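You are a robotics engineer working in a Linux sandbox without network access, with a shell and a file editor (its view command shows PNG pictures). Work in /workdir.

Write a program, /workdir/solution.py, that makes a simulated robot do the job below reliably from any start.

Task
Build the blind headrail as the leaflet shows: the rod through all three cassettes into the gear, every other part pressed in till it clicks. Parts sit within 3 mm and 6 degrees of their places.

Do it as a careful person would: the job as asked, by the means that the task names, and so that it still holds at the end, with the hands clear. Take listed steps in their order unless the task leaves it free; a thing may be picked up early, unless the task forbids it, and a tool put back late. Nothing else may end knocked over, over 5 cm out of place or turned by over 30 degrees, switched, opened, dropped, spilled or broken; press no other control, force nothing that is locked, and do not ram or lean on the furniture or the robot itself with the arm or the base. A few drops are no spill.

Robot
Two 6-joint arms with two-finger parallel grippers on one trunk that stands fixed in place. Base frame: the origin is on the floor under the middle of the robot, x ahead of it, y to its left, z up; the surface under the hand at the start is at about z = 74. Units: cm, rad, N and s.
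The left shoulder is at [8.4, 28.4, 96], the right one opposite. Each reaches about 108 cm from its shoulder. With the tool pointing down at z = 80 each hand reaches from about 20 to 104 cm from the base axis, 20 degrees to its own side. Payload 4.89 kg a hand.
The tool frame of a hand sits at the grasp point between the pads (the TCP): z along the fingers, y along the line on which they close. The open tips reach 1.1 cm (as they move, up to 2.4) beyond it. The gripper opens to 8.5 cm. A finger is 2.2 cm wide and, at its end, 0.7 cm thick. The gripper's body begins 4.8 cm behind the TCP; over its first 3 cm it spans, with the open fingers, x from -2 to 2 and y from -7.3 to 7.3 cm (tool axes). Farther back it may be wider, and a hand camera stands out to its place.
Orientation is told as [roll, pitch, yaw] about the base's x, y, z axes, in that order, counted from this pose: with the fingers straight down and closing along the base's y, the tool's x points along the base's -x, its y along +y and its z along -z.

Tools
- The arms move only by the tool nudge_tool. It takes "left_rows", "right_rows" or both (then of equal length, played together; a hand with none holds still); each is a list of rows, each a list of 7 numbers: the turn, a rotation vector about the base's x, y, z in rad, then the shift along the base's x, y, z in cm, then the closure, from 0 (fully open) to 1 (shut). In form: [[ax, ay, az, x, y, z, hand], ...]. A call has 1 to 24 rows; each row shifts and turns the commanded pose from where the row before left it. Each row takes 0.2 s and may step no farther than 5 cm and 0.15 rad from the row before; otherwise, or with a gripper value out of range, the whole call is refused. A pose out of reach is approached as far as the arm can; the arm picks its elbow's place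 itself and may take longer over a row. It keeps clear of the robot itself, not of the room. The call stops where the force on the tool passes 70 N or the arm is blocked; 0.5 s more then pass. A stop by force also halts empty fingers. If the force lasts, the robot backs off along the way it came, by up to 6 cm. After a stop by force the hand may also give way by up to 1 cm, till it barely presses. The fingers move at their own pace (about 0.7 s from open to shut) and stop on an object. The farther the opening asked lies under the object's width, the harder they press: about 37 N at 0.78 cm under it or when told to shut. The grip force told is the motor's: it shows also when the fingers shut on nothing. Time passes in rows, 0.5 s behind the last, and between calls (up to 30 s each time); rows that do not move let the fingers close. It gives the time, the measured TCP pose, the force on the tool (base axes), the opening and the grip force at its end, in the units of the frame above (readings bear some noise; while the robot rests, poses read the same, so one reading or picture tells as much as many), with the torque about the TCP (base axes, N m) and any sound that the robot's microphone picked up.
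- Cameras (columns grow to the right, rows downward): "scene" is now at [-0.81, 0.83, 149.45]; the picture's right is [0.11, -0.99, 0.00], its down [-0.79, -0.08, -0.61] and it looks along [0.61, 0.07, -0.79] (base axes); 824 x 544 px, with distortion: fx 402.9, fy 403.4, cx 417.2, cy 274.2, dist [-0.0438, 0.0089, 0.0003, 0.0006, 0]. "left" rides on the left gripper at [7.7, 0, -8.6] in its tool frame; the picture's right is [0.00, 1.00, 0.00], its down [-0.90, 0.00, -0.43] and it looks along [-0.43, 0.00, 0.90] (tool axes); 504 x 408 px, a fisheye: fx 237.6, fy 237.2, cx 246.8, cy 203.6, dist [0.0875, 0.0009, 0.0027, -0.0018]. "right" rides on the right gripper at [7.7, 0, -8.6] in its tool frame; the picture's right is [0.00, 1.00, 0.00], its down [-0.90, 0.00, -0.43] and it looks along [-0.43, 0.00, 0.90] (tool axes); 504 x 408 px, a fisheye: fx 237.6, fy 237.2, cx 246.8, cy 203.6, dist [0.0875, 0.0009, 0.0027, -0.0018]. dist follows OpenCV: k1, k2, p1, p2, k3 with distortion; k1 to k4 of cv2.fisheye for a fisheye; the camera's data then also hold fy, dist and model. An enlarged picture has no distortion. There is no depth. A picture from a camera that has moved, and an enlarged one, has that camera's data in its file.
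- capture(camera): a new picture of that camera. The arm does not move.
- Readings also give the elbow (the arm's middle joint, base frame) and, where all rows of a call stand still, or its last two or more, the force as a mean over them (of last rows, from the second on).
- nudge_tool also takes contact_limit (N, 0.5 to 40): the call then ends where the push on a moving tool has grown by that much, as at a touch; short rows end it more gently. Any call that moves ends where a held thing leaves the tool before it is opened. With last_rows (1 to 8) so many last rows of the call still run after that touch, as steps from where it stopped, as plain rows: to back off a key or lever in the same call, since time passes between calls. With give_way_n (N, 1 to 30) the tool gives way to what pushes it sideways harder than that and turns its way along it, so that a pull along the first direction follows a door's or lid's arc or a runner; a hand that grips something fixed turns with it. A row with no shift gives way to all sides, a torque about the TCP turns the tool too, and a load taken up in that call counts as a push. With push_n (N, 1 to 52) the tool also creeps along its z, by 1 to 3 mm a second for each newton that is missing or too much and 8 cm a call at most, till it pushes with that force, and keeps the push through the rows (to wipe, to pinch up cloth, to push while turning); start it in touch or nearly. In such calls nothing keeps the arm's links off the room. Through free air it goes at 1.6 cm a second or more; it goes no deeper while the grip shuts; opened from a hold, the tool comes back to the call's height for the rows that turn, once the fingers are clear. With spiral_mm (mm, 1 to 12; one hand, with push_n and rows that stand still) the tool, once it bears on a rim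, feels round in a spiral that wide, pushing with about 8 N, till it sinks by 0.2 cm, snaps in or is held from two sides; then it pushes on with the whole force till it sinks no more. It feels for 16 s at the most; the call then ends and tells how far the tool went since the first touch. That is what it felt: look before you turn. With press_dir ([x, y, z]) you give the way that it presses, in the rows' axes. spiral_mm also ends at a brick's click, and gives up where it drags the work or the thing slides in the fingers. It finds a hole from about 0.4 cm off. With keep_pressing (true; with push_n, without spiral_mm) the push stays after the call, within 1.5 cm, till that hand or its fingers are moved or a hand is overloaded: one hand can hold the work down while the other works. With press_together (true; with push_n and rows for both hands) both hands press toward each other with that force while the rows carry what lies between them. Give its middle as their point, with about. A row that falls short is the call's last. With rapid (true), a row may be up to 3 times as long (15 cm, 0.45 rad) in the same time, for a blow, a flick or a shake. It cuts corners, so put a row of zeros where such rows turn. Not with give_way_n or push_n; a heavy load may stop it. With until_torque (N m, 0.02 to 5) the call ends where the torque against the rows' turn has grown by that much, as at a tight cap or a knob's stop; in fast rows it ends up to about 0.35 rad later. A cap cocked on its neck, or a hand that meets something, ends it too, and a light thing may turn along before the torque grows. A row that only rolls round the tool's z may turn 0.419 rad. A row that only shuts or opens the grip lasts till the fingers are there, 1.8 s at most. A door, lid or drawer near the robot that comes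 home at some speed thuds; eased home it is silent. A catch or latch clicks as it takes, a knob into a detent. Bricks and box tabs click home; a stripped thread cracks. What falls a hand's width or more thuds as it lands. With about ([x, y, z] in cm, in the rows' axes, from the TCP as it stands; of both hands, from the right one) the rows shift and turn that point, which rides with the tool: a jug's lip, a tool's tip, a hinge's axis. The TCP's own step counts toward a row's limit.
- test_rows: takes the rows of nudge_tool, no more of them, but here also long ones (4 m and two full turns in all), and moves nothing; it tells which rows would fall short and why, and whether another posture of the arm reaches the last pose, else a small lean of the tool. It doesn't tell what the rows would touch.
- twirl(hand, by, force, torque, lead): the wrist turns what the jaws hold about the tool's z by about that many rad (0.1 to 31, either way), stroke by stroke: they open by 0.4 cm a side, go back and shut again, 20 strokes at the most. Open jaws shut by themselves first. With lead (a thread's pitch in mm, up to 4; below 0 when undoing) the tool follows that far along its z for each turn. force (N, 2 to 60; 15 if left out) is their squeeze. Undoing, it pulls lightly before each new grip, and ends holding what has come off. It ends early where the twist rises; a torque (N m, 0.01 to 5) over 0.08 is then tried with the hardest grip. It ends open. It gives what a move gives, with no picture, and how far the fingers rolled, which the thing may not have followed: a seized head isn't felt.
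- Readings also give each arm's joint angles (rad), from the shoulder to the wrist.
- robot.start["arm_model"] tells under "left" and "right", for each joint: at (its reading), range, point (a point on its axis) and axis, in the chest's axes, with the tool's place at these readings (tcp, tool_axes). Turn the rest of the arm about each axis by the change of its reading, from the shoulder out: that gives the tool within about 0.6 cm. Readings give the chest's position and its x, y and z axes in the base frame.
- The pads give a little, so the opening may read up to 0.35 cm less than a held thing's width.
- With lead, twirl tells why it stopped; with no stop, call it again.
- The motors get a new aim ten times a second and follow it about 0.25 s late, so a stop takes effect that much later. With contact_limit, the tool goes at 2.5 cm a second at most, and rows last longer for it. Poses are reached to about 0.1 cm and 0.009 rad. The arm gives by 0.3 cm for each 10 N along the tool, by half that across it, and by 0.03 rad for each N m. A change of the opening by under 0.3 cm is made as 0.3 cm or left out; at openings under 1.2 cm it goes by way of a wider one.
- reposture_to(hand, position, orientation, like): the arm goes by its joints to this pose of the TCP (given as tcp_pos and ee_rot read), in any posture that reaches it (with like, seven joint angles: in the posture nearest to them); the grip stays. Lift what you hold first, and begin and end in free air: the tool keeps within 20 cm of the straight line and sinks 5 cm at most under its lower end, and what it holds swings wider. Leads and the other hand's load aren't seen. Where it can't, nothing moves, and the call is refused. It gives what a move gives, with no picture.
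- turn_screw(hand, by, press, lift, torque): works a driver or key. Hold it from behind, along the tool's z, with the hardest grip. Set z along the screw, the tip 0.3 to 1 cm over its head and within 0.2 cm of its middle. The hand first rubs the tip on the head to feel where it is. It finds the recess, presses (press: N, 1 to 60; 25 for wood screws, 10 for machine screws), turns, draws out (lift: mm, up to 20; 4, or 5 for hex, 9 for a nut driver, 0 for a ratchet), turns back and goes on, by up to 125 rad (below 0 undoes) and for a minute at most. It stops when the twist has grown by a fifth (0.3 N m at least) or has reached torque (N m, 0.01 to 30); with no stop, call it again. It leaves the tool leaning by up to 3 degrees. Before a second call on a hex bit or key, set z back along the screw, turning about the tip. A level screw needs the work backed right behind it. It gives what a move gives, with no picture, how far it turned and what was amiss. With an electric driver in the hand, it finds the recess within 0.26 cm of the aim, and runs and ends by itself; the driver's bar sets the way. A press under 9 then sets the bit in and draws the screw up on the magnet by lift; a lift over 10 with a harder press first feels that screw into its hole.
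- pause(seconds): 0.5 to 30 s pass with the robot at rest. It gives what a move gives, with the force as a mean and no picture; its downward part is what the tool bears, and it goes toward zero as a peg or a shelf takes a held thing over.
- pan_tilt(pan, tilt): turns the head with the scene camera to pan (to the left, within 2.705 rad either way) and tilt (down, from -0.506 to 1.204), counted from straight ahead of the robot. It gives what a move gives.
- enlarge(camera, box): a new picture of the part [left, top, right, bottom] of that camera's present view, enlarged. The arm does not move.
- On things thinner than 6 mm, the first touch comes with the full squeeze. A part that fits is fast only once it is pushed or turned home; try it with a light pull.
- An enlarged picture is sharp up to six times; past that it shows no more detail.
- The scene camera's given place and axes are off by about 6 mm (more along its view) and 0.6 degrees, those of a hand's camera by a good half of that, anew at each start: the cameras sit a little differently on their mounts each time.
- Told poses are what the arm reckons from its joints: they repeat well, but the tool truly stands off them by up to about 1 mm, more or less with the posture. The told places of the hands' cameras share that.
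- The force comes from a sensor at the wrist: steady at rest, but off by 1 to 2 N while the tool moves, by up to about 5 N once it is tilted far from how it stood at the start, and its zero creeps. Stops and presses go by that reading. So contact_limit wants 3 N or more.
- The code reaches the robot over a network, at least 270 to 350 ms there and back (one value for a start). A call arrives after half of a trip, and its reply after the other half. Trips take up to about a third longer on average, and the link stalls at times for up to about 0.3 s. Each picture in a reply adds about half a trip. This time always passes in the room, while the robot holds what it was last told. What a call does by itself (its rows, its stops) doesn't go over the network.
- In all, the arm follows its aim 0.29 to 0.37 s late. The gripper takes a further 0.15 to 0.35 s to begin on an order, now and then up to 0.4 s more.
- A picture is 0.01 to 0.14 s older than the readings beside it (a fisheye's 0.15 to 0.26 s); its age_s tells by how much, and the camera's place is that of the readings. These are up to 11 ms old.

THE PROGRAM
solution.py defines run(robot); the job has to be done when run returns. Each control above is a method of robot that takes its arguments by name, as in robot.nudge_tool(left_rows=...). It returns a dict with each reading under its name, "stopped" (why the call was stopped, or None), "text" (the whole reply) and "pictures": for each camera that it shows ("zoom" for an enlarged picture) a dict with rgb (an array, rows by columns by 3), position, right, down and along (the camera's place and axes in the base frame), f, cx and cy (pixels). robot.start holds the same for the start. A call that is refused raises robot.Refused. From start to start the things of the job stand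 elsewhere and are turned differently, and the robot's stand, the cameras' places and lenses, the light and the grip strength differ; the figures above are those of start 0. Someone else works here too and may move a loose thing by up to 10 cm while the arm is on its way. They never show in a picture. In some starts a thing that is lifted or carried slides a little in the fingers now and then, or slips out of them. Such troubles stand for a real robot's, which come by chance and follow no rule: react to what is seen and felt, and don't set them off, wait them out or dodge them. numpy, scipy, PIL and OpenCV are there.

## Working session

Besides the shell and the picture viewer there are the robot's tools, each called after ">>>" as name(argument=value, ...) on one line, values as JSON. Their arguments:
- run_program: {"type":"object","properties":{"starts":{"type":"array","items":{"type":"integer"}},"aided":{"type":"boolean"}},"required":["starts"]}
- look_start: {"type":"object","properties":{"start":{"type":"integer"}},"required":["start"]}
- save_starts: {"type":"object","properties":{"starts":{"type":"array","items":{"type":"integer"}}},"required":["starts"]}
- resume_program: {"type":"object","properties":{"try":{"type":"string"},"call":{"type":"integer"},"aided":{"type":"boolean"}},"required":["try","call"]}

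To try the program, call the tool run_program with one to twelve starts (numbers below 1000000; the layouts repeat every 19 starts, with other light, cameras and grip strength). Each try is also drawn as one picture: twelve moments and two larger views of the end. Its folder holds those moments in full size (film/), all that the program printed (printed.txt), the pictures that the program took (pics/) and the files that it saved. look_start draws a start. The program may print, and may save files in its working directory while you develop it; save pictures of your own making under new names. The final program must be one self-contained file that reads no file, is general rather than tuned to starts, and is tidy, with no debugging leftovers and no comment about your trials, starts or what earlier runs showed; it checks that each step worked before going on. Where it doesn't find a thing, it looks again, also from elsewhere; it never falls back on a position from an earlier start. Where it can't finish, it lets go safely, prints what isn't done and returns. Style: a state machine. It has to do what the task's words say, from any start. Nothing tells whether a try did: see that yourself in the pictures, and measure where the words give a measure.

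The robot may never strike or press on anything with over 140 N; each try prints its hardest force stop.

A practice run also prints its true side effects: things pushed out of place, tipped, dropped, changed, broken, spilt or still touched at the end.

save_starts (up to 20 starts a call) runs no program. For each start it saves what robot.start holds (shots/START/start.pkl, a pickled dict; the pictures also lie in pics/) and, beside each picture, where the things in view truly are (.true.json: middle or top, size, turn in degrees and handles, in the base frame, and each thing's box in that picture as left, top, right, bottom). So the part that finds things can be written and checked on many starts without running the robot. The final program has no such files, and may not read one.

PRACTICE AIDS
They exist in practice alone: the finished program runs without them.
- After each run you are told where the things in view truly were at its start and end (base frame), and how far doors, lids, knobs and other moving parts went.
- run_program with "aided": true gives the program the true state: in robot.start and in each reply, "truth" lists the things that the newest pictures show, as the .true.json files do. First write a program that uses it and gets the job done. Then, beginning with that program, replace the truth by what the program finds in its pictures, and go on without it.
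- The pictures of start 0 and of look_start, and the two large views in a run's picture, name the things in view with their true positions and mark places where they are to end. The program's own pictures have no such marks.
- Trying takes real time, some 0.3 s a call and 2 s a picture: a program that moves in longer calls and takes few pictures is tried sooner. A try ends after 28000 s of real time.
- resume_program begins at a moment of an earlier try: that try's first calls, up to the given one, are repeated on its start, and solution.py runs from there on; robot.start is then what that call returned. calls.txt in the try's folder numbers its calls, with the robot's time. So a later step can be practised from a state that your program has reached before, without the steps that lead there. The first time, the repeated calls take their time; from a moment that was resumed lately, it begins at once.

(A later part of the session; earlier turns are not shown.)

```bash
cd /workdir && cat src/j_job.py
```

```text
# ----------------------------------------------------------------------------------------------
# The job, as a state machine. Each state is a method that returns the next state.
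# ----------------------------------------------------------------------------------------------

State = enum.Enum("State", """FIND_BENCH CALIBRATE SURVEY FOLLOW_LEAD SWEEP CHOOSE
                              INSPECT PICK SET_DOWN INSERT LOWER PRESS REGRIP
                              INSPECT_ROD PICK_ROD HOLD_CHANNEL FEED_ROD PUSH_ROD
                              CHECK RECOVER PUT_BACK GIVE_UP DONE""")

STEPS = ([(GEAR, GEAR_SEAT)] + [(CASSETTE, x) for x in CASSETTE_SEATS] + [(ROD, None), (PLUG, PLUG_SEAT)]
         + [(CLIP, x) for x in CLIP_SEATS])
HEAD_POSES = ((0.0, 0.88), (0.25, 0.8), (-0.25, 0.8))
CALIBRATION_VIEWS = ((0, 0), (90, 15), (150, 0), (0, 25), (-90, 15), (-150, 0))
CAMERA_SPREAD, SCENE_SPREAD = [0.4] * 3 + [0.007] * 3, [0.6] * 3 + [0.01] * 3
HAND_BOX = ((-6.0, -7.5, -24.0), (11.0, 7.5, 2.5))
ROD_TAIL_HOME, ROD_LAST_STRETCH, ROD_OVERHANG, ROD_START, FEED_END = 15.65, 19.5, 20.0, 15.3, 19.5
MAX_PRESS, TEST_PULL, SAFE_FROM_EDGE = 56.0, 1.2, -4.5
MAX_TROUBLES, MAX_STATES = 12, 130


class Job:
    def __init__(self, robot):
        self.head, self.bench = Head(robot), Bench()
        self.arms = [Arm(robot, "left"), Arm(robot, "right")]
        self.steps, self.mounted, self.doubted = list(STEPS), [], []
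        self.calibrated, self.last_survey, self.leads = False, None, []
        self.arm = self.holder = self.part = self.grasp = self.top = self.hold = self.taken_at = None
        self.aside = self.in_seat = False
        self.troubles = self.states = self.skips = 0

    def run(self, state=State.FIND_BENCH):
        while state is not State.DONE:
            self.states += 1
            if state is not State.GIVE_UP and (self.troubles > MAX_TROUBLES or self.states > MAX_STATES):
                state = State.GIVE_UP
            try:
                state = getattr(self, state.name.lower())()
            except (Trouble, self.head.robot.Refused) as trouble:
                print(f"{state.name}: {trouble}")
                self.troubles += 1
                state = State.DONE if state is State.GIVE_UP else State.RECOVER

    # Helpers for all states.

    def finish_step(self):
        self.steps.pop(0)
        self.part, self.leads, self.troubles, self.states = None, [], 0, 0
        return State.SURVEY if self.steps else State.CHECK

    def nearest_arms(self, place):
        return sorted(self.arms, key=lambda arm: abs(arm.linkage.base[1] - place[1]))

    def obstacles(self, arm, without=None):
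        return self.bench.obstacles(without) + [Obstacle(other.pose, HAND_BOX, 0.5)
                                                for other in self.arms if other is not arm]

    def park(self, arms):
        for arm in arms:
            if distance(arm.pose, arm.home) > 1 and not arm.travel(arm.home, self.obstacles(arm)):
                arm.go(shifted(arm.aim, 8 * Z))
                if not arm.travel(arm.home, self.obstacles(arm)):
                    raise Trouble(f"the {arm.name} hand finds no way back")

    def bring(self, arm, goal, then=(), without=None):
        """Takes a hand to a pose, the other one out of its way if that is free. False if it can't."""
        if arm.room(goal, self.bench.obstacles(without)) < 0.3:
            return False
        self.park(a for a in self.arms if a not in (arm, self.holder) and not len(a.load))
        return arm.travel(goal, self.obstacles(arm, without), then)

    def peer_at(self, arm, place, yaw, lean, away):
        """Brings a hand's camera to look at a place. False if it can't."""
        goal = arm.vantage(place, yaw, lean, away)
        return arm.room(goal, self.bench.obstacles()) > 1.5 and self.bring(arm, goal)

    def round_rail(self, x, reach, top=WALL_TOP):
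        """Points round a stretch of the channel."""
        return apply(self.bench.channel, corners(((x - reach, -3.0, 0), (x + reach, 3.0, top))))

    def measure_channel(self, view):
        """The channel's pose as a close view shows it."""
        channel = find_rail(view, self.bench.rail, self.bench.channel)
        if channel is None:
            raise Trouble("the channel isn't where it was")
        self.bench.channel = self.bench.level(channel)
        return channel

    def check_grip(self):
        if not self.arm.grips or self.arm.opening > self.grasp.width + 0.3:
            raise Trouble(f"the {self.arm.name} hand doesn't hold what it should")

    def look_at_part(self, arm, T):
        """An enlarged picture of the chosen part, which should be at T."""
        half = self.part.kind.half + 1
        return arm.look(apply(T, corners((-half, half))))

    def measure_hold(self):
        """Looks how the part sits in the hand now."""
        arm, kind = self.arm, self.part.kind
        self.check_grip()
        view = self.look_at_part(arm, arm.pose @ self.hold)
        T = find_held(view, kind.shape, view.tool @ self.hold)
        if support([view], kind.shape, T) < 0.35:
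            raise Trouble(f"the {kind.name} doesn't show in the hand")
        self.hold, self.part.pose = inv(view.tool) @ T, T
        arm.carry(kind.box, self.hold)

    # Getting to know the bench.

    def find_bench(self):
        bench = self.bench
        self.park(self.arms)
        for pan, tilt in HEAD_POSES:
            self.head.turn_to(pan, tilt)
            view = self.head.overview()
            board = find_board(view)
            channel = None if board is None else find_channel(view, CHANNEL, board, 30)
            if channel is not None:
                bench.board, bench.leaflet = board, find_leaflet(view, board)
                bench.channel = bench.level(channel)
                return State.CALIBRATE
        raise Trouble("the board with the channel doesn't show")

    def calibrate(self):
        """Each hand looks at its end of the channel from all round; that also sets the cameras right."""
        bench, found, darkness = self.bench, [], {}
        for arm, end in zip(self.arms, (-1, 1)):
            target, views = apply(bench.channel, (13 * end, 0, 1.5)), []
            for yaw, lean in CALIBRATION_VIEWS:
                if self.peer_at(arm, target, yaw, lean, 23):
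                    views.append(arm.look(self.round_rail(13 * end, 9)))
            if len(views) < 3:
                raise Trouble(f"the {arm.name} hand can't get round the channel")
            arm.correction, (channel,) = adjust(
                views, [(CHANNEL, bench.channel, [2, 2, 0.05, 0.001, 0.001, 0.03])], CAMERA_SPREAD,
                [(0.25, 3.0), (0.15, 0.9), (0.1, 0), (0.06, 0)])
            if min(support([view], CHANNEL, channel) for view in views) < 0.4:
                raise Trouble("the pictures of the channel don't agree")
            bench.channel = bench.level(channel)
            found.append(channel)
            darkness[end] = floor_darkness(views, channel, end)
        if distance(*found) > 0.7:
            raise Trouble("the channel has moved")
        bench.channel = bench.level(pose(unit(found[0][:3, :3] + found[1][:3, :3]), (found[0] + found[1])[:3, 3] / 2))
        if darkness[1] > darkness[-1]:
            bench.channel = turned(bench.channel, Z, 180)

        self.park(self.arms)
        views = self.head.tiles(bench.board)
        self.head.correction, (bench.board, channel) = adjust(
            views, [(BOARD, bench.board, [1.5, 1.5, 0.01, 1e-4, 1e-4, 0.02]),
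                    (CHANNEL, bench.channel, [0.05, 0.05, 0.01, 1e-4, 1e-4, 1e-3])], SCENE_SPREAD,
            [(0.25, 3.5), (0.15, 0.6), (0.12, 0)])
        if support(views, CHANNEL, channel) < 0.35:
            raise Trouble("the channel has moved")
        self.calibrated = True
        return State.SURVEY

    def missing_kinds(self):
        return [kind for kind in KINDS if sum(k is kind for k, _ in self.steps)
                > sum(p.kind is kind for p in self.bench.loose)]

    def hands(self):
        return [(arm.pose, HAND_BOX) for arm in self.arms]

    def add_parts(self, views, masked, least_score=0.2, any_side=False):
        """Looks for the parts that are unaccounted for. any_side: a clip may have fallen over."""
        bench = self.bench
        found = find_parts(views, bench.board, masked, self.missing_kinds(), any_side)
        for part in found:
            part.score -= 0.15 * sum(overlap(part, other) for other in self.doubted)
        for part in sorted(found, key=lambda p: -p.score):
            if (part.score > least_score and part.kind in self.missing_kinds()
                    and not any(overlap(part, other) for other in bench.loose)):
                bench.loose.append(part)

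    def survey(self):
        """With both hands out of the way, brings the knowledge of the bench up to date."""
        bench = self.bench
        self.park(self.arms)
        overview, views = self.head.overview(), self.head.tiles(bench.board)
        if support([overview], LEAFLET, bench.leaflet) < 0.7:
            bench.leaflet = find_leaflet(overview, bench.board)
        poses = [bench.channel, find_channel(overview, bench.rail, bench.channel, 30)]
        poses = [refine(views, bench.rail, T, ON_BOARD, (0.3, 0.2, 0.12)) for T in poses if T is not None]
        channel = max(poses, key=lambda T: merit(views, bench.rail, T))
        before, threaded = bench.channel, self.in_seat and self.steps[0][0] is ROD
        if distance(channel, before) > 0.4 or turn_between(channel, before) > 1:
            bench.channel = bench.level(channel)
        for view in views:
            view.blinds = bench.blinds()
        if threaded:
            bench.rod = bench.channel @ inv(before) @ bench.rod
        elif (ROD, None) in self.steps:
            bench.rod = find_rod(views, bench.board)
        bench.loose = [part for part in bench.loose if still_there(views, part)]
        if self.in_seat:
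            return State.HOLD_CHANNEL if threaded else State.PRESS
        known = bench.movables() + self.hands()
        if self.last_survey and self.missing_kinds():
            earlier, gone = self.last_survey
            self.leads = (changes(earlier, views, bench.board, gone, known)[:4] + self.leads)[:6]
        if self.missing_kinds():
            self.add_parts(views, bench.known() + self.hands(), 0.75 if self.leads else 0.2)
        self.last_survey = [view.rgb for view in views], bench.movables()
        return State.CHOOSE

    def follow_lead(self):
        """Looks closely at a place where the scene has changed since a part went missing."""
        for kind in self.missing_kinds():
            part = Part(kind, pose(None, self.leads[0]), 0.0)
            if self.examine(part, 1.5) and not any(overlap(part, other) for other in self.bench.loose):
                self.bench.loose.append(part)
                break
        self.leads.pop(0)
        if self.leads or not self.missing_kinds():
            return State.CHOOSE
        self.last_survey = None
        return State.SURVEY

    def sweep(self):
        """Looks along the channel and all over the table with the hands' cameras for what is needed next."""
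        bench, kind = self.bench, self.steps[0][0]
        sights = [(apply(bench.channel, x * X), -25, 28) for x in (0, -13, 13)]
        sights += [(apply(bench.board, (x, y, 0)), 0, 36) for x in range(-50, 51, 25) for y in (-6, 16, 38)]
        for place, lean, away in sights:
            arm = self.nearest_arms(place)[0]
            if self.peer_at(arm, place, heading(place * (0, 1, 0) + (60, 0, 0)), lean, away):
                view = arm.look(place + away / 2 * corners(((-1, -1, 0), (1, 1, 0))))
                view.blinds += bench.blinds()
                if kind is ROD:
                    bench.rod = find_rod([view], bench.board)
                else:
                    self.add_parts([view], bench.known(), any_side=lean != 0 or self.troubles > 3)
            if bench.rod is not None if kind is ROD else any(p.kind is kind for p in bench.loose):
                return State.CHOOSE
        raise Trouble(f"the {name_of(kind)} doesn't show anywhere")

    def choose(self):
        """Decides what to take next: a part that is in the way, or else what the step needs."""
        bench = self.bench
        kind, seat = self.steps[0]
        bench.unclear = list(self.leads) if self.missing_kinds() else []
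        if bench.unclear:
            return State.FOLLOW_LEAD
        zones = [Obstacle(bench.channel, box) for box in OVER_CHANNEL]
        if kind is ROD and bench.rod is not None:
            zones += [Obstacle(bench.channel, ROD_RUN_UP), Obstacle(bench.rod, ((-6, -2.5, -2), (6, 2.5, 4)))]
        parts = [p for p in bench.loose if clearance(placed(p.pose, spheres_in(p.kind.box, 1, 0)), zones) < 0.1]
        parts = parts or [p for p in bench.loose if p.kind is kind]
        if not parts:
            return State.INSPECT_ROD if kind is ROD and bench.rod is not None else State.SWEEP
        near = apply(bench.channel, (seat or 0) * X)
        self.part = min(parts, key=lambda p: (not p.sure, np.linalg.norm(p.place - near)))
        self.aside = self.part.kind is not kind
        return State.PICK if self.part.sure else State.INSPECT

    # Handling the parts.

    def examine(self, part, doubt=0.0):
        """Looks at a part from several sides till it is clear how it lies. False if it isn't there.

        doubt: how much farther than usual it may be from its place."""
        bench, kind, place = self.bench, part.kind, part.place
        level = part.pose[:3, 2] if abs(part.up @ Z) < 0.5 else part.pose[:3, 0]
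        yaws = sorted(((heading(level) + a + 180) % 360 - 180 for a in (45, 135, 225, 315)), key=abs)
        sights = [(yaw, 20, 19) for yaw in yaws] + [(yaw, 0, 22) for yaw in yaws + [0]]
        if kind is PLUG or doubt:
            sights.insert(0 if doubt else 1, (0, -25, 18))
        possible = functools.partial(bench.could_rest, part)
        views, poses, best, fit = [], [], None, 0.0
        for arm, (yaw, lean, away) in itertools.product(self.nearest_arms(place), sights):
            if not any(self.peer_at(arm, place, yaw, lean, away + more) for more in (0, 5)):
                continue
            views.append(arm.look(place + corners(cube(np.linalg.norm(kind.half) + 0.3 + doubt))))
            views[-1].blinds += bench.blinds()
            for tumbled in (False, True):
                seeds = (tumbled_poses(kind, place, bench.board) if tumbled
                         else resting_poses(kind, kind.ups, place, bench.board))
                poses += find_near(views[-1], kind, seeds, LOOSE, 2.25 + doubt, 20 if tumbled else 6, possible)[:4]
                poses = list(filter(possible, (refine(views, kind.shape, T, LOOSE, (0.3, 0.2, 0.12, 0.08))
                                               for T in poses)))
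                best = max(poses, key=lambda T: merit(views, kind.shape, T), default=None)
                fit = 0.0 if best is None else support(views, kind.shape, best)
< truncated lines 285-525 >
...seat = self.part.kind, self.seat()[0]
        self.bench.mount(kind.shape, kind.box, seat[:3, 3])
        self.mounted.append((kind, seat))
        return self.finish_step()

    def regrip(self):
        """Grips a part that hasn't clicked. A tight one is stood upright where it is, any other pulled."""
        arm, part, kind = self.arm, self.part, self.part.kind
        self.grasp = min(mounting_grasps(kind)[:2], key=lambda g: turn_between(part.pose @ g.tool, arm.pose))
        seat = max(kind.twins(self.bench.channel @ self.seat()[0]), key=lambda T: T[:3, 0] @ part.pose[:3, 0])
        arm.set_opening(self.grasp.opening)
        self.take()
        if kind.tight:
            foot = apply(part.pose, -kind.half * Z) - apply(seat, -kind.half * Z)
            arm.go(shifted(seat, foot * Z) @ inv(self.hold), 0.4)
            return State.LOWER
        if not self.lifts_channel():
            arm.go(shifted(arm.aim, (LIFT - TEST_PULL) * Z), 1.0)
            return State.INSERT
        arm.move(shifted(arm.aim, -TEST_PULL * Z), 0.2, contact_limit=6)
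        arm.let_go(arm.opening + 1.2)
        arm.go(shifted(arm.aim, 5.5 * Z), 1.0)
        return self.finish_part() if is_seated(self.measure_seating()) else State.PRESS

    def lifts_channel(self):
        """Pulls the held part up a little, and looks whether the channel comes with it."""
        bench, arm = self.bench, self.arm
        seat, inward = self.seat()
        arm.go(shifted(arm.aim, TEST_PULL * Z), 0.2)
        view = arm.look(self.round_rail(seat[0, 3] + 5.0 * inward, 7.5, 5.5))
        view.blinds.append((view.tool @ self.hold, [self.part.kind.box]))
        poses = [refine([view], bench.rail, shifted(bench.channel, up * Z), [0.3, 0.3, 0.3, 0.01, 0.03, 0.02])
                 for up in np.linspace(0, TEST_PULL, 4)]
        channel = max(poses, key=lambda T: merit([view], bench.rail, T))
        return (channel @ seat - bench.channel @ seat)[2, 3] > 0.5 * TEST_PULL

    # The rod.

    def rod_at(self, channel, tip, height=ROD_HEIGHT, across=0.0):
        """The tool's pose that puts the held rod along the channel, with its tip at this x."""
        return channel @ pose(None, (tip + ROD_HALF_LENGTH, across, height)) @ inv(self.hold)

    def measure_rod(self, own, channel):
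        """Looks how the rod sits in the hand now, with the hand's camera and the scene camera."""
        arm = self.arm
        self.check_grip()
        expected = own.tool @ self.hold
        scene = self.head.look(np.vstack([apply(expected, corners(np.array(ROD_BOX) + [[-2], [2]])),
                                          self.round_rail(12, 6)]))
        scene.blinds = [(a.pose, hand_blind(a.opening) + [((-6, -5, -30), (10, 5, -8))]) for a in self.arms]
        seen = refine([scene], self.bench.rail, channel, [0.3, 0.3, 0.01, 1e-4, 1e-4, 1e-3], (0.3, 0.2, 0.12))
        scene.pose = shifted(scene.pose, channel[:3, 3] - seen[:3, 3])
        scene.blinds.append((channel, self.bench.rail.boxes))
        T = find_held_rod(own, scene, expected)
        if T is None:
            raise Trouble("the rod doesn't show in the hand")
        self.hold = inv(own.tool) @ T
        arm.carry(ROD_BOX, self.hold)

    def inspect_rod(self):
        """Looks at the rod from the side and from above."""
        bench, views = self.bench, []
        place, along = bench.rod[:3, 3], heading(bench.rod[:3, 0])
        arm = self.nearest_arms(apply(bench.channel, 35 * X))[0]
        for turns, lean in (((90, -90), 12), ((0, 180), -15)):
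            yaws = sorted(((along + turn + 180) % 360 - 180 for turn in turns), key=lambda yaw: abs(yaw - 20))
            if not any(self.peer_at(arm, place, yaw, lean, away) for away in (30, 36, 25) for yaw in yaws):
                raise Trouble("the hand can't get a look at the rod")
            views.append(arm.look(apply(bench.rod, corners(((-21, -4, -1.5), (21, 4, 4))))))
            views[-1].blinds += bench.blinds()
        rod = place_rod(views, bench.board)
        if rod is None:
            raise Trouble("no rod shows where it was seen")
        bench.rod = rod
        return State.PICK_ROD

    def pick_rod(self):
        bench = self.bench
        rod = max((bench.rod, bench.rod @ pose(rot(Z, 180))), key=lambda T: T[:3, 0] @ bench.channel[:3, 0])
        arm = self.arm = self.nearest_arms(apply(bench.channel, 35 * X))[0]
        for overhang, gap in itertools.product(ROD_OVERHANG + np.array([0, -1, 1, -2, 2]), (1.0, 0.5)):
            tips = np.array([overhang - ROD_HALF_LENGTH, 0, -0.35])
            tips[2] = max(tips[2], ground(bench.board, apply(rod, tips)) + 0.17 - apply(rod, tips * X)[2])
            grasp = grasp_at(tips, -Z, Y, 2 * ROD_HALF_WIDTH, gap)
            at = rod @ grasp.tool
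            if has_room(arm, at, grasp, bench.obstacles(ROD)) and self.bring(arm, backed_off(at), [at]):
                break
        else:
            raise Trouble("the hand can't get at the rod")
        arm.set_opening(grasp.opening)
        view = arm.look(apply(rod, corners(((tips[0] - 14, -2, 0), (tips[0] + 3, 2, 0)))))
        view.blinds += bench.blinds()
        rod = find_again(view, ROD, rod, 1.2, 2.4, [0.5, 0.5, 0.03, 0.001, 0.001, 0.02])
        rod = shifted(rod, rod[:3, 0] * ((bench.rod[:3, 3] - rod[:3, 3]) @ rod[:3, 0]))
        if support([view], ROD, rod) < 0.4:
            raise Trouble("the rod isn't where it was")
        at = rod @ grasp.tool
        if any(arm.steer(backed_off(at, way), step, 6) for way, step in ((2.5, 0.5), (0, 0.3))):
            if distance(arm.pose, at) > 0.2:
                raise Trouble("the hand met something on its way to the rod")
        self.part, self.grasp, self.hold, self.taken_at = None, grasp, inv(arm.pose) @ rod, at
        self.hold[1, 3] -= apply(self.hold, tips * X)[1]
        arm.grip(grasp.width)
        self.check_grip()
        arm.carry(ROD_BOX, self.hold)
        bench.rod = None
        arm.go(shifted(arm.aim, LIFT * Z), 1.0)
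        if not self.bring(arm, self.rod_at(bench.channel, ROD_START, 7.5)):
            raise Trouble("the hand finds no way to the channel's end")
        return State.HOLD_CHANNEL

    def hold_channel(self):
        """The other hand grips the channel, which is loose, near the gear."""
        bench = self.bench
        arm = next(a for a in self.arms if a is not self.arm)
        for x in (-14.5, -12, -9.5, -16.5, -7.5):
            grasp = grasp_at(np.array([x, 0, 1.8]), -Z, -Y, 2 * CHANNEL_HALF_WIDTH, 0.7)
            at = bench.channel @ grasp.tool
            if has_room(arm, at, grasp, bench.obstacles(CHANNEL)) and self.bring(arm, backed_off(at), [at]):
                break
        else:
            raise Trouble("the hand can't get at the channel")
        arm.set_opening(grasp.opening)
        self.measure_channel(arm.look(self.round_rail(x + 5, 8, 5.0)))
        at = bench.channel @ grasp.tool
        if any(arm.steer(backed_off(at, way), 0.4, 6) for way in (3.5, 0)):
            raise Trouble("the hand met something on its way to the channel")
        self.holder = arm
        arm.grip(grasp.width)
        if abs(arm.opening - grasp.width) > 0.4:
            raise Trouble("the hand doesn't hold the channel")
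        return State.FEED_ROD if len(self.arm.load) else State.PUSH_ROD

    def feed_rod(self):
        """Threads the rod into the cassettes, as far as the fingers can go."""
        arm = self.arm
        arm.go(self.rod_at(self.bench.channel, 1.0, 7.5))
        view = arm.look(self.round_rail(14, 7, 7.5))
        view.blinds.append((view.tool @ self.hold, [np.array(ROD_BOX) + [[-0.1], [0.1]]]))
        channel = self.measure_channel(view)
        view.blinds.pop()
        self.measure_rod(view, channel)
        arm.go(self.rod_at(channel, ROD_START, 7.5))
        if any(arm.steer(self.rod_at(channel, ROD_START, h), 0.5, 5) for h in (4.0, ROD_HEIGHT)):
            raise Trouble("the rod met something on its way down")
        self.measure_rod(arm.look(apply(arm.pose @ self.hold, corners(((-9, -1.5, 0), (4, 1.5, 0))))), channel)
        mouth, rest = CASSETTE_SEATS[-1] + CASSETTE.half[0], arm.force

        def advance(tip, step, limit):
            in_mouth = apply(self.hold, (max(mouth - 1.0 - tip, 0) - ROD_HALF_LENGTH) * X)
            return arm.steer(self.rod_at(channel, tip, ROD_HEIGHT + up, across), step, limit, in_mouth)

        for up, across in ((0, 0), (0.22, 0), (-0.22, 0), (0, 0.22), (0, -0.22), (0.4, 0), (-0.4, 0)):
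            if not any(advance(mouth + ahead, 0.15, 5) for ahead in (1.0, 0.4, -1.5)):
                break
            arm.go(self.rod_at(channel, mouth + 1.0, ROD_HEIGHT + up, across), 0.3)
        else:
            raise Trouble("the rod doesn't find the cassette's hole")
        stops = 0
        while (left := apply(inv(channel), arm.pose[:3, 3])[0] - FEED_END) > 0.2 and stops < 4:
            _, sideways, upward = (arm.force - rest) @ channel[:3, :3]
            across, up = np.clip((across + 0.05 * sideways, up + 0.05 * upward), -0.6, 0.6)
            tip = apply(inv(channel) @ arm.pose @ self.hold, -ROD_HALF_LENGTH * X)[0]
            stops += advance(tip - min(left, 3.0), 0.2, 8)
            self.bench.rod, self.in_seat = arm.pose @ self.hold, True
            self.check_grip()
        arm.let_go(2.0)
        arm.go(shifted(arm.aim, 4 * Z), 0.8)
        return State.PUSH_ROD

    def measure_rail_end(self):
        """Measures the channel anew by its open end, past the rod."""
        bench = self.bench
        view = self.arm.look(self.round_rail(13.5, 6))
        view.blinds.append((bench.rod, [np.add(ROD_BOX, [[-0.15], [0.15]])]))
        self.measure_channel(view)

    def rod_tail(self):
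        """Looks at the rod's free end from above it. Returns where that is along the channel."""
        bench, arm = self.bench, self.arm
        tail = apply(inv(bench.channel) @ bench.rod, ROD_HALF_LENGTH * X)
        arm.set_opening(4.0)
        if not self.bring(arm, bench.channel @ grasp_at(tail + (2.5, 0, 4.0), -Z, Y, 0, 0).tool):
            raise Trouble("the hand finds no way to the rod's end")
        view = arm.look(apply(bench.channel, tail + corners(((-6, -2.5, 0), (4, 2.5, 1)))))
        view.blinds.append((bench.channel, bench.rail.boxes))
        rod = slide_rod(view, bench.rod, 3.0)
        bench.rod = refine([view], ROD, rod, [0.2, 0.2, 0.1, 0.002, 0.004, 0.004], (0.3, 0.15, 0.08), rod)
        if tail[0] < ROD_LAST_STRETCH:
            self.measure_rail_end()
        return apply(inv(bench.channel) @ bench.rod, ROD_HALF_LENGTH * X)[0]

    def push_rod(self):
        """Pushes the rod's free end with the side of the shut fingers, till it is inside the channel."""
        bench, arm = self.bench, self.arm

        def behind(tail, height=0.0):
            tips = np.array([tail + PAD_HALF_WIDTH, 0, ROD_HEIGHT - 0.6 + height])
            return bench.channel @ grasp_at(tips, -Z, Y, 0, 0).tool

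        tail = self.rod_tail()
        for limit in (8, 14, 20):
            arm.set_opening(0)
            if any(arm.steer(behind(tail + 0.8, height), 0.5, 5) for height in (2.5, 0)):
                raise Trouble("the fingers don't get behind the rod")
            for goal in [x for x in (26.0, ROD_LAST_STRETCH, 17.6) if x < tail] + [ROD_TAIL_HOME - 0.03]:
                stopped = arm.steer(behind(goal), 0.3 if goal > 17 else 0.12, limit)
                tail = apply(inv(bench.channel), arm.pose[:3, 3])[0] - PAD_HALF_WIDTH
                bench.rod = bench.channel @ pose(None, (tail - ROD_HALF_LENGTH, 0, ROD_HEIGHT))
                if stopped:
                    break
                if goal == ROD_LAST_STRETCH:
                    self.measure_rail_end()
            arm.go(behind(tail + 0.5), 0.3)
            arm.go(behind(tail + 0.5, 4.0), 0.8)
            tail = self.rod_tail()
            if tail < ROD_TAIL_HOME + 0.2:
                bench.rod, self.in_seat = None, False
                bench.mount(ROD, ROD_BOX, (tail - ROD_HALF_LENGTH, 0, ROD_HEIGHT))
                self.release_channel()
                return self.finish_step()
        raise Trouble("the rod doesn't go home")

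    def release_channel(self):
        if self.holder:
            arm, self.holder = self.holder, None
            arm.let_go(arm.opening + 1.4)
            arm.go(shifted(arm.aim, APPROACH * Z), 1.0)

    # The end, and what to do about trouble.

    def check(self):
        self.park(self.arms)
        view = self.head.look(self.round_rail(0, 20, 5.0))
        channel = refine([view], self.bench.rail, self.bench.channel, ON_BOARD, (0.3, 0.2, 0.12))
        view.blinds = [(channel, CHANNEL.boxes)]
        for kind, seat in self.mounted:
            if support([view], kind.shape, channel @ seat) < 0.25 and not looks_like(view, kind, channel @ seat):
                print(f"Clicked in, but not seen in the last picture: a {kind.name}.")
        print("The headrail is built.")
        return State.DONE

    def recover(self):
        """Gets the hands clear. What one of them still holds goes back to where it was taken."""
        self.skips = (self.troubles - 1) % 8
        for arm in self.arms:
            if arm is self.holder or distance(arm.pose, arm.home) < 1:
                continue
            arm.follow([arm.aim] * 3)
            if len(arm.load) and arm.grips and not self.in_seat:
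                arm.move(shifted(arm.aim, max(self.bench.board[2, 3] + 13 - arm.aim[2, 3], 0) * Z), 0.8)
            else:
                arm.let_go(arm.opening + 1.2)
                arm.move(backed_off(arm.aim, 4), 0.8)
                arm.move(shifted(arm.aim, 4 * Z))
        self.release_channel()
        if any(len(arm.load) for arm in self.arms):
            return State.PUT_BACK
        return State.SURVEY if self.calibrated else State.FIND_BENCH

    def put_back(self):
        arm = self.arm
        if not any(self.bring(arm, shifted(self.taken_at, up * Z)) for up in (LIFT, 2 * LIFT)):
            print(f"The {arm.name} hand finds no way back, and puts down what it holds where it is.")
        self.lay_down(arm)
        return State.SURVEY

    def lay_down(self, arm):
        """Lowers what a hand holds till something bears it, and lets go."""
        lowest = placed(arm.aim, np.vstack([arm.load, hand_spheres(round(arm.opening, 1))]))[:, 2].min()
        arm.move(shifted(arm.aim, (self.bench.board[2, 3] - 2.5 - lowest) * Z), 0.25, contact_limit=3)
        arm.let_go(arm.opening + 1.2)
        arm.move(backed_off(arm.aim), 1.0)

    def give_up(self):
        print("Not done: " + ", ".join(name_of(kind) for kind, _ in self.steps) + ".")
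        for arm in self.arms:
            if len(arm.load):
                self.lay_down(arm)
        self.release_channel()
        self.park(self.arms)
        return State.DONE


def is_seated(off):
    return distance(off, pose()) < 0.27 and turn_between(off, pose()) < 5


def name_of(kind):
    return "rod" if kind is ROD else kind.name
```

```bash
cd /workdir && sed -n 280,530p src/j_job.py
```

```text
                poses += find_near(views[-1], kind, seeds, LOOSE, 2.25 + doubt, 20 if tumbled else 6, possible)[:4]
                poses = list(filter(possible, (refine(views, kind.shape, T, LOOSE, (0.3, 0.2, 0.12, 0.08))
                                               for T in poses)))
                best = max(poses, key=lambda T: merit(views, kind.shape, T), default=None)
                fit = 0.0 if best is None else support(views, kind.shape, best)
                if fit > 0.7:
                    break
            if fit > 0.5:
                best, sureness = way_up(views, kind, best)
                place = best[:3, 3]
                if sureness > 20 and len(views) >= (2 if fit > 0.7 else 3) or len(views) == 5:
                    break
            elif len(views) >= (3 if poses else 2):
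                break
        if fit > 0.5:
            part.pose, part.sure = best, True
        return fit > 0.5

    def inspect(self):
        if self.examine(self.part):
            return State.PICK
        self.bench.loose.remove(self.part)
        self.doubted.append(self.part)
        raise Trouble(f"no {self.part.kind.name} shows where one was seen")

    def fitters(self):
        """The arms that could take the chosen part to its seat, the one nearest to the part first."""
        arms = self.nearest_arms(self.part.place)
        if self.aside:
            return arms
        seat = (self.bench.channel @ self.seat()[0])[:3, 3]
        return [arm for arm in arms if arm.linkage.covers(seat)] or self.nearest_arms(seat)[:1]

    def pick(self):
        bench, part, kind = self.bench, self.part, self.part.kind
        options = picks(bench, self.nearest_arms(part.place), self.fitters(), part, self.aside)
        tried = list(itertools.islice(options, self.skips))
        for arm, grasp, top in itertools.chain(options, tried):
            at = part.pose @ grasp.tool
            if self.bring(arm, backed_off(at), [at]):
                break
        else:
            return self.make_room()
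        gap = min(arm.room(at, bench.obstacles(part), grasp.opening), USUAL_GAP)
        arm.set_opening(grasp.opening)
        view = self.look_at_part(arm, part.pose)
        view.blinds += bench.blinds()
        T = find_again(view, kind.shape, part.pose, 1.5, 18, [0.5, 0.5, 0.1, 0.03, 0.03, 0.1])
        T = settle(view, kind, T, bench.board)
        if support([view], kind.shape, T) < 0.45 or distance(T, part.pose) > 1.0:
            part.sure = False
            return State.INSPECT
        part.pose, at = T, T @ grasp.tool
        if arm.room(at, bench.obstacles(part), grasp.opening) < gap - 0.12:
            return State.PICK
        self.arm, self.grasp, self.top, self.taken_at, self.skips = arm, grasp, top, at, 0
        part.sure = False
        self.take()
        bench.loose.remove(part)
        self.lift_off()
        return State.INSERT if top is None else State.SET_DOWN

    def take(self):
        """From its place behind the chosen grasp, the hand closes in on the part and grips it."""
        arm, kind, grasp = self.arm, self.part.kind, self.grasp
        at = self.part.pose @ grasp.tool
        if any(arm.steer(backed_off(at, way), step, 6) for way, step in ((3.5, 0.5), (0, 0.4))):
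            if distance(arm.pose, at) > 0.3:
                raise Trouble(f"the hand met something on its way to the {kind.name}")
        self.hold = inv(grasp.tool)
        arm.grip(kind.grip_width if abs(grasp.tool[1, 1]) > 0.5 else grasp.width)
        self.check_grip()
        arm.carry(kind.box, self.hold)

    def clear_above(self, T):
        """The pose raised no higher than the hand and its load need to be clear."""
        raised = [shifted(T, up * Z) for up in (3.0, 4.5, LIFT)]
        return next((T for T in raised if self.arm.room(T, self.obstacles(self.arm)) > 1.6), raised[-1])

    def lift_off(self):
        """Lifts the held part and, before it is turned, takes it away from the table's edge."""
        arm, board, taken = self.arm, self.bench.board, self.arm.aim
        arm.go(self.clear_above(taken), 1.0)
        inward = SAFE_FROM_EDGE - apply(inv(board), self.part.place)[1]
        goal = self.clear_above(shifted(taken, inward * board[:3, 1]))
        if inward > 1 and arm.room(goal, self.obstacles(arm)) > 1.0:
            arm.travel(goal, self.obstacles(arm))

    def make_room(self):
        """Where the hand can't get at a part, its nearest neighbour is put aside."""
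        others = [p for p in self.bench.loose if p is not self.part and distance(p.pose, self.part.pose) < 10]
        self.part.sure = False
        if not others:
            raise Trouble(f"the hand can't get at the {self.part.kind.name}")
        self.part, self.aside = min(others, key=lambda p: distance(p.pose, self.part.pose)), True
        return State.INSPECT

    def set_down(self):
        """Puts the held part down on a free spot, with the wanted side on top if that can be done."""
        bench, arm, part = self.bench, self.arm, self.part
        grasp = Grasp(inv(self.hold), self.grasp.width, self.grasp.width + 1.4)
        tops = [self.top] * (self.top is not None) + [nearest_axis(-grasp.tool[:3, 2])]
        options = (T for top in tops
                   for T in itertools.islice(placings(bench, arm, self.fitters(), part, grasp, top), 12))
        for T in options:
            at = T @ grasp.tool
            if self.bring(arm, self.clear_above(at), [at]):
                break
        else:
            raise Trouble(f"there is no place for the {part.kind.name}")
        arm.go(shifted(at, 2 * Z))
        self.measure_hold()
        at = T @ inv(self.hold)
        if arm.room(at, bench.obstacles(), grasp.opening) < 0.03:
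            arm.go(shifted(arm.aim, 3 * Z))
            return State.SET_DOWN
        if not arm.steer(shifted(at, 0.4 * Z), 0.4, 5):
            arm.steer(shifted(at, -0.5 * Z), 0.08, 3)
        part.pose = shifted(T, (arm.pose[:3, 3] - at[:3, 3]) * (1, 1, 0))
        part.sure = abs(arm.pose[2, 3] - at[2, 3]) < 0.6
        arm.let_go(grasp.opening)
        bench.loose.append(part)
        arm.go(backed_off(arm.aim), 1.0)
        return State.CHOOSE

    def seat(self):
        """The present step's seat in the channel's frame, and the way along x to the free side."""
        kind, x = self.steps[0]
        return pose(None, (x, 0, kind.seat_height)), 1 if x <= 0 else -1

    def measure_seat(self, part_pose):
        """The channel's pose, from a look at the stretch by the seat, past a part at this pose."""
        seat, inward = self.seat()
        view = self.arm.look(self.round_rail(seat[0, 3] + 5.0 * inward, 7.5, 4.5))
        view.blinds.append((part_pose, [np.add(box, [[-0.05], [0.05]]) for box in self.part.kind.shape.solid]))
        return self.measure_channel(view)

    def insert(self):
        """Lowers the held part into its seat, by what one picture shows of both, and lets go."""
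        bench, arm, kind = self.bench, self.arm, self.part.kind
        seat, inward = self.seat()
        seat = max(kind.twins(seat), key=lambda T: inward * (T @ inv(self.hold))[0, 0])
        rim = WALL_TOP + kind.half[2] - kind.seat_height
        channel = bench.channel

        def at(height, along=kind.entry_shift, across=0.0):
            return channel @ shifted(seat, (along, across, height)) @ inv(self.hold)

        def descend(goal, step, limit):
            return arm.steer(goal, step, limit, apply(self.hold, -kind.half * Z))

        if not self.bring(arm, at(rim + 3.3), [at(0)]):
            raise Trouble(f"the hand finds no way to the {kind.name}'s seat")
        self.measure_hold()
        if self.grip_is_poor():
            self.top = Z
            return State.SET_DOWN
        channel = self.measure_seat(self.part.pose)
        arm.clicked = False
        for across in (0, 0, 0.05, -0.05, 0, 0.1, -0.1, 0, 0.16, -0.16):
            descend(at(rim + 0.9), 0.5, 6)
            if across == 0:
                self.measure_hold()
                channel = self.measure_seat(self.part.pose)
            if not any(descend(at(rim + h, across=across), 0.12, 4) for h in (0.55, 0.2, -0.7)):
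                break
        else:
            raise Trouble(f"the {kind.name} doesn't go into the channel")
        return State.LOWER

    def lower(self):
        """Takes the held part down to its seat and lets go. A tight one is pushed in while it is held."""
        arm, kind, channel = self.arm, self.part.kind, self.bench.channel

        def height():
            return (inv(channel) @ arm.pose @ self.hold)[2, 3] - kind.seat_height

        if kind.tight:
            arm.press(arm.pose[2, 3] - height() - 0.35, MAX_PRESS)
        else:
            for _ in range(4):
                if height() > 0.9:
                    arm.move(shifted(arm.aim, (0.7 - height()) * Z), 0.2, contact_limit=6)
            if kind.entry_shift:
                arm.move(shifted(arm.aim, -0.9 * kind.entry_shift * channel[:3, 0] - 0.1 * Z), 0.12, contact_limit=4)
            for _ in range(3):
                arm.move(shifted(arm.aim, -(height() + 0.3) * Z), 0.1, contact_limit=6)
                if height() < 0.4:
                    break
        self.part.pose, self.in_seat = arm.pose @ self.hold, True
        arm.let_go(arm.opening + 1.2)
        arm.go(shifted(arm.aim, 5.5 * Z), 1.0)
        return State.PRESS

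    def grip_is_poor(self):
        """Whether the part has slid so that the fingers would meet the channel or hold it askew."""
        kind = self.part.kind
        tips = apply(inv(self.hold), [(x, 0, tip_reach(kind.grip_width)) for x in (-1.1, 1.1)])
        too_deep = kind is not CLIP and tips[:, 2].min() + kind.seat_height < WALL_TOP - 0.15
        return too_deep or angle(self.hold[:3, 2], -Z) > 20

    def pressing_pose(self):
        kind, (seat, inward) = self.part.kind, self.seat()
        top = apply(seat, (0.8 * kind.grip_shift, 0, kind.half[2]))
        return self.bench.channel @ grasp_at(top, -Z, -inward * Y, kind.press_opening, 0).tool

    def measure_seating(self):
        """Looks at the part in the channel. Returns its pose against its seat."""
        bench, arm, kind = self.bench, self.arm, self.part.kind
        seat = self.seat()[0]
        channel = self.measure_seat(bench.channel @ seat)
        view = self.look_at_part(arm, channel @ seat)
        view.blinds.append((channel, bench.rail.boxes))
        self.part.pose = find_held(view, kind.shape, channel @ seat)
        if support([view], kind.shape, self.part.pose) < 0.35 and not arm.clicked:
            self.in_seat = False
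            raise Trouble(f"the {kind.name} doesn't show in its seat")
        return inv(channel @ seat) @ self.part.pose

    def press(self):
        """Presses the part home with the fingertips, till it clicks, and looks whether it sits."""
        arm, kind = self.arm, self.part.kind
        above = shifted(self.pressing_pose(), 4.5 * Z)
        if distance(arm.pose, above) > 3 and not self.bring(arm, above):
            raise Trouble(f"the hand finds no way to the {kind.name}")
        off = self.measure_seating()
        for _ in range(2):
            askew = turn_between(off, pose()) > kind.max_lean or abs(off[0, 3]) > 0.3 + 0.035 * kind.max_lean
            if arm.clicked or askew or off[2, 3] > 1.9:
                break
            touch = self.pressing_pose()
            arm.set_opening(kind.press_opening)
            arm.steer(shifted(touch, (max(off[2, 3], 0) + 1.2) * Z), 0.5)
            arm.press(touch[2, 3] - 0.4, MAX_PRESS)
            arm.go(shifted(arm.aim, 1.5 * Z), 0.5)
            arm.asked_opening = kind.grip_width + 1.8
            arm.go(shifted(touch, 4.5 * Z))
            off = self.measure_seating()
        self.in_seat = False
        if arm.clicked or kind.tight and is_seated(off):
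            return self.finish_part()
        self.troubles += 1
        return State.REGRIP

    def finish_part(self):
        kind, seat = self.part.kind, self.seat()[0]
        self.bench.mount(kind.shape, kind.box, seat[:3, 3])
        self.mounted.append((kind, seat))
        return self.finish_step()

    def regrip(self):
```

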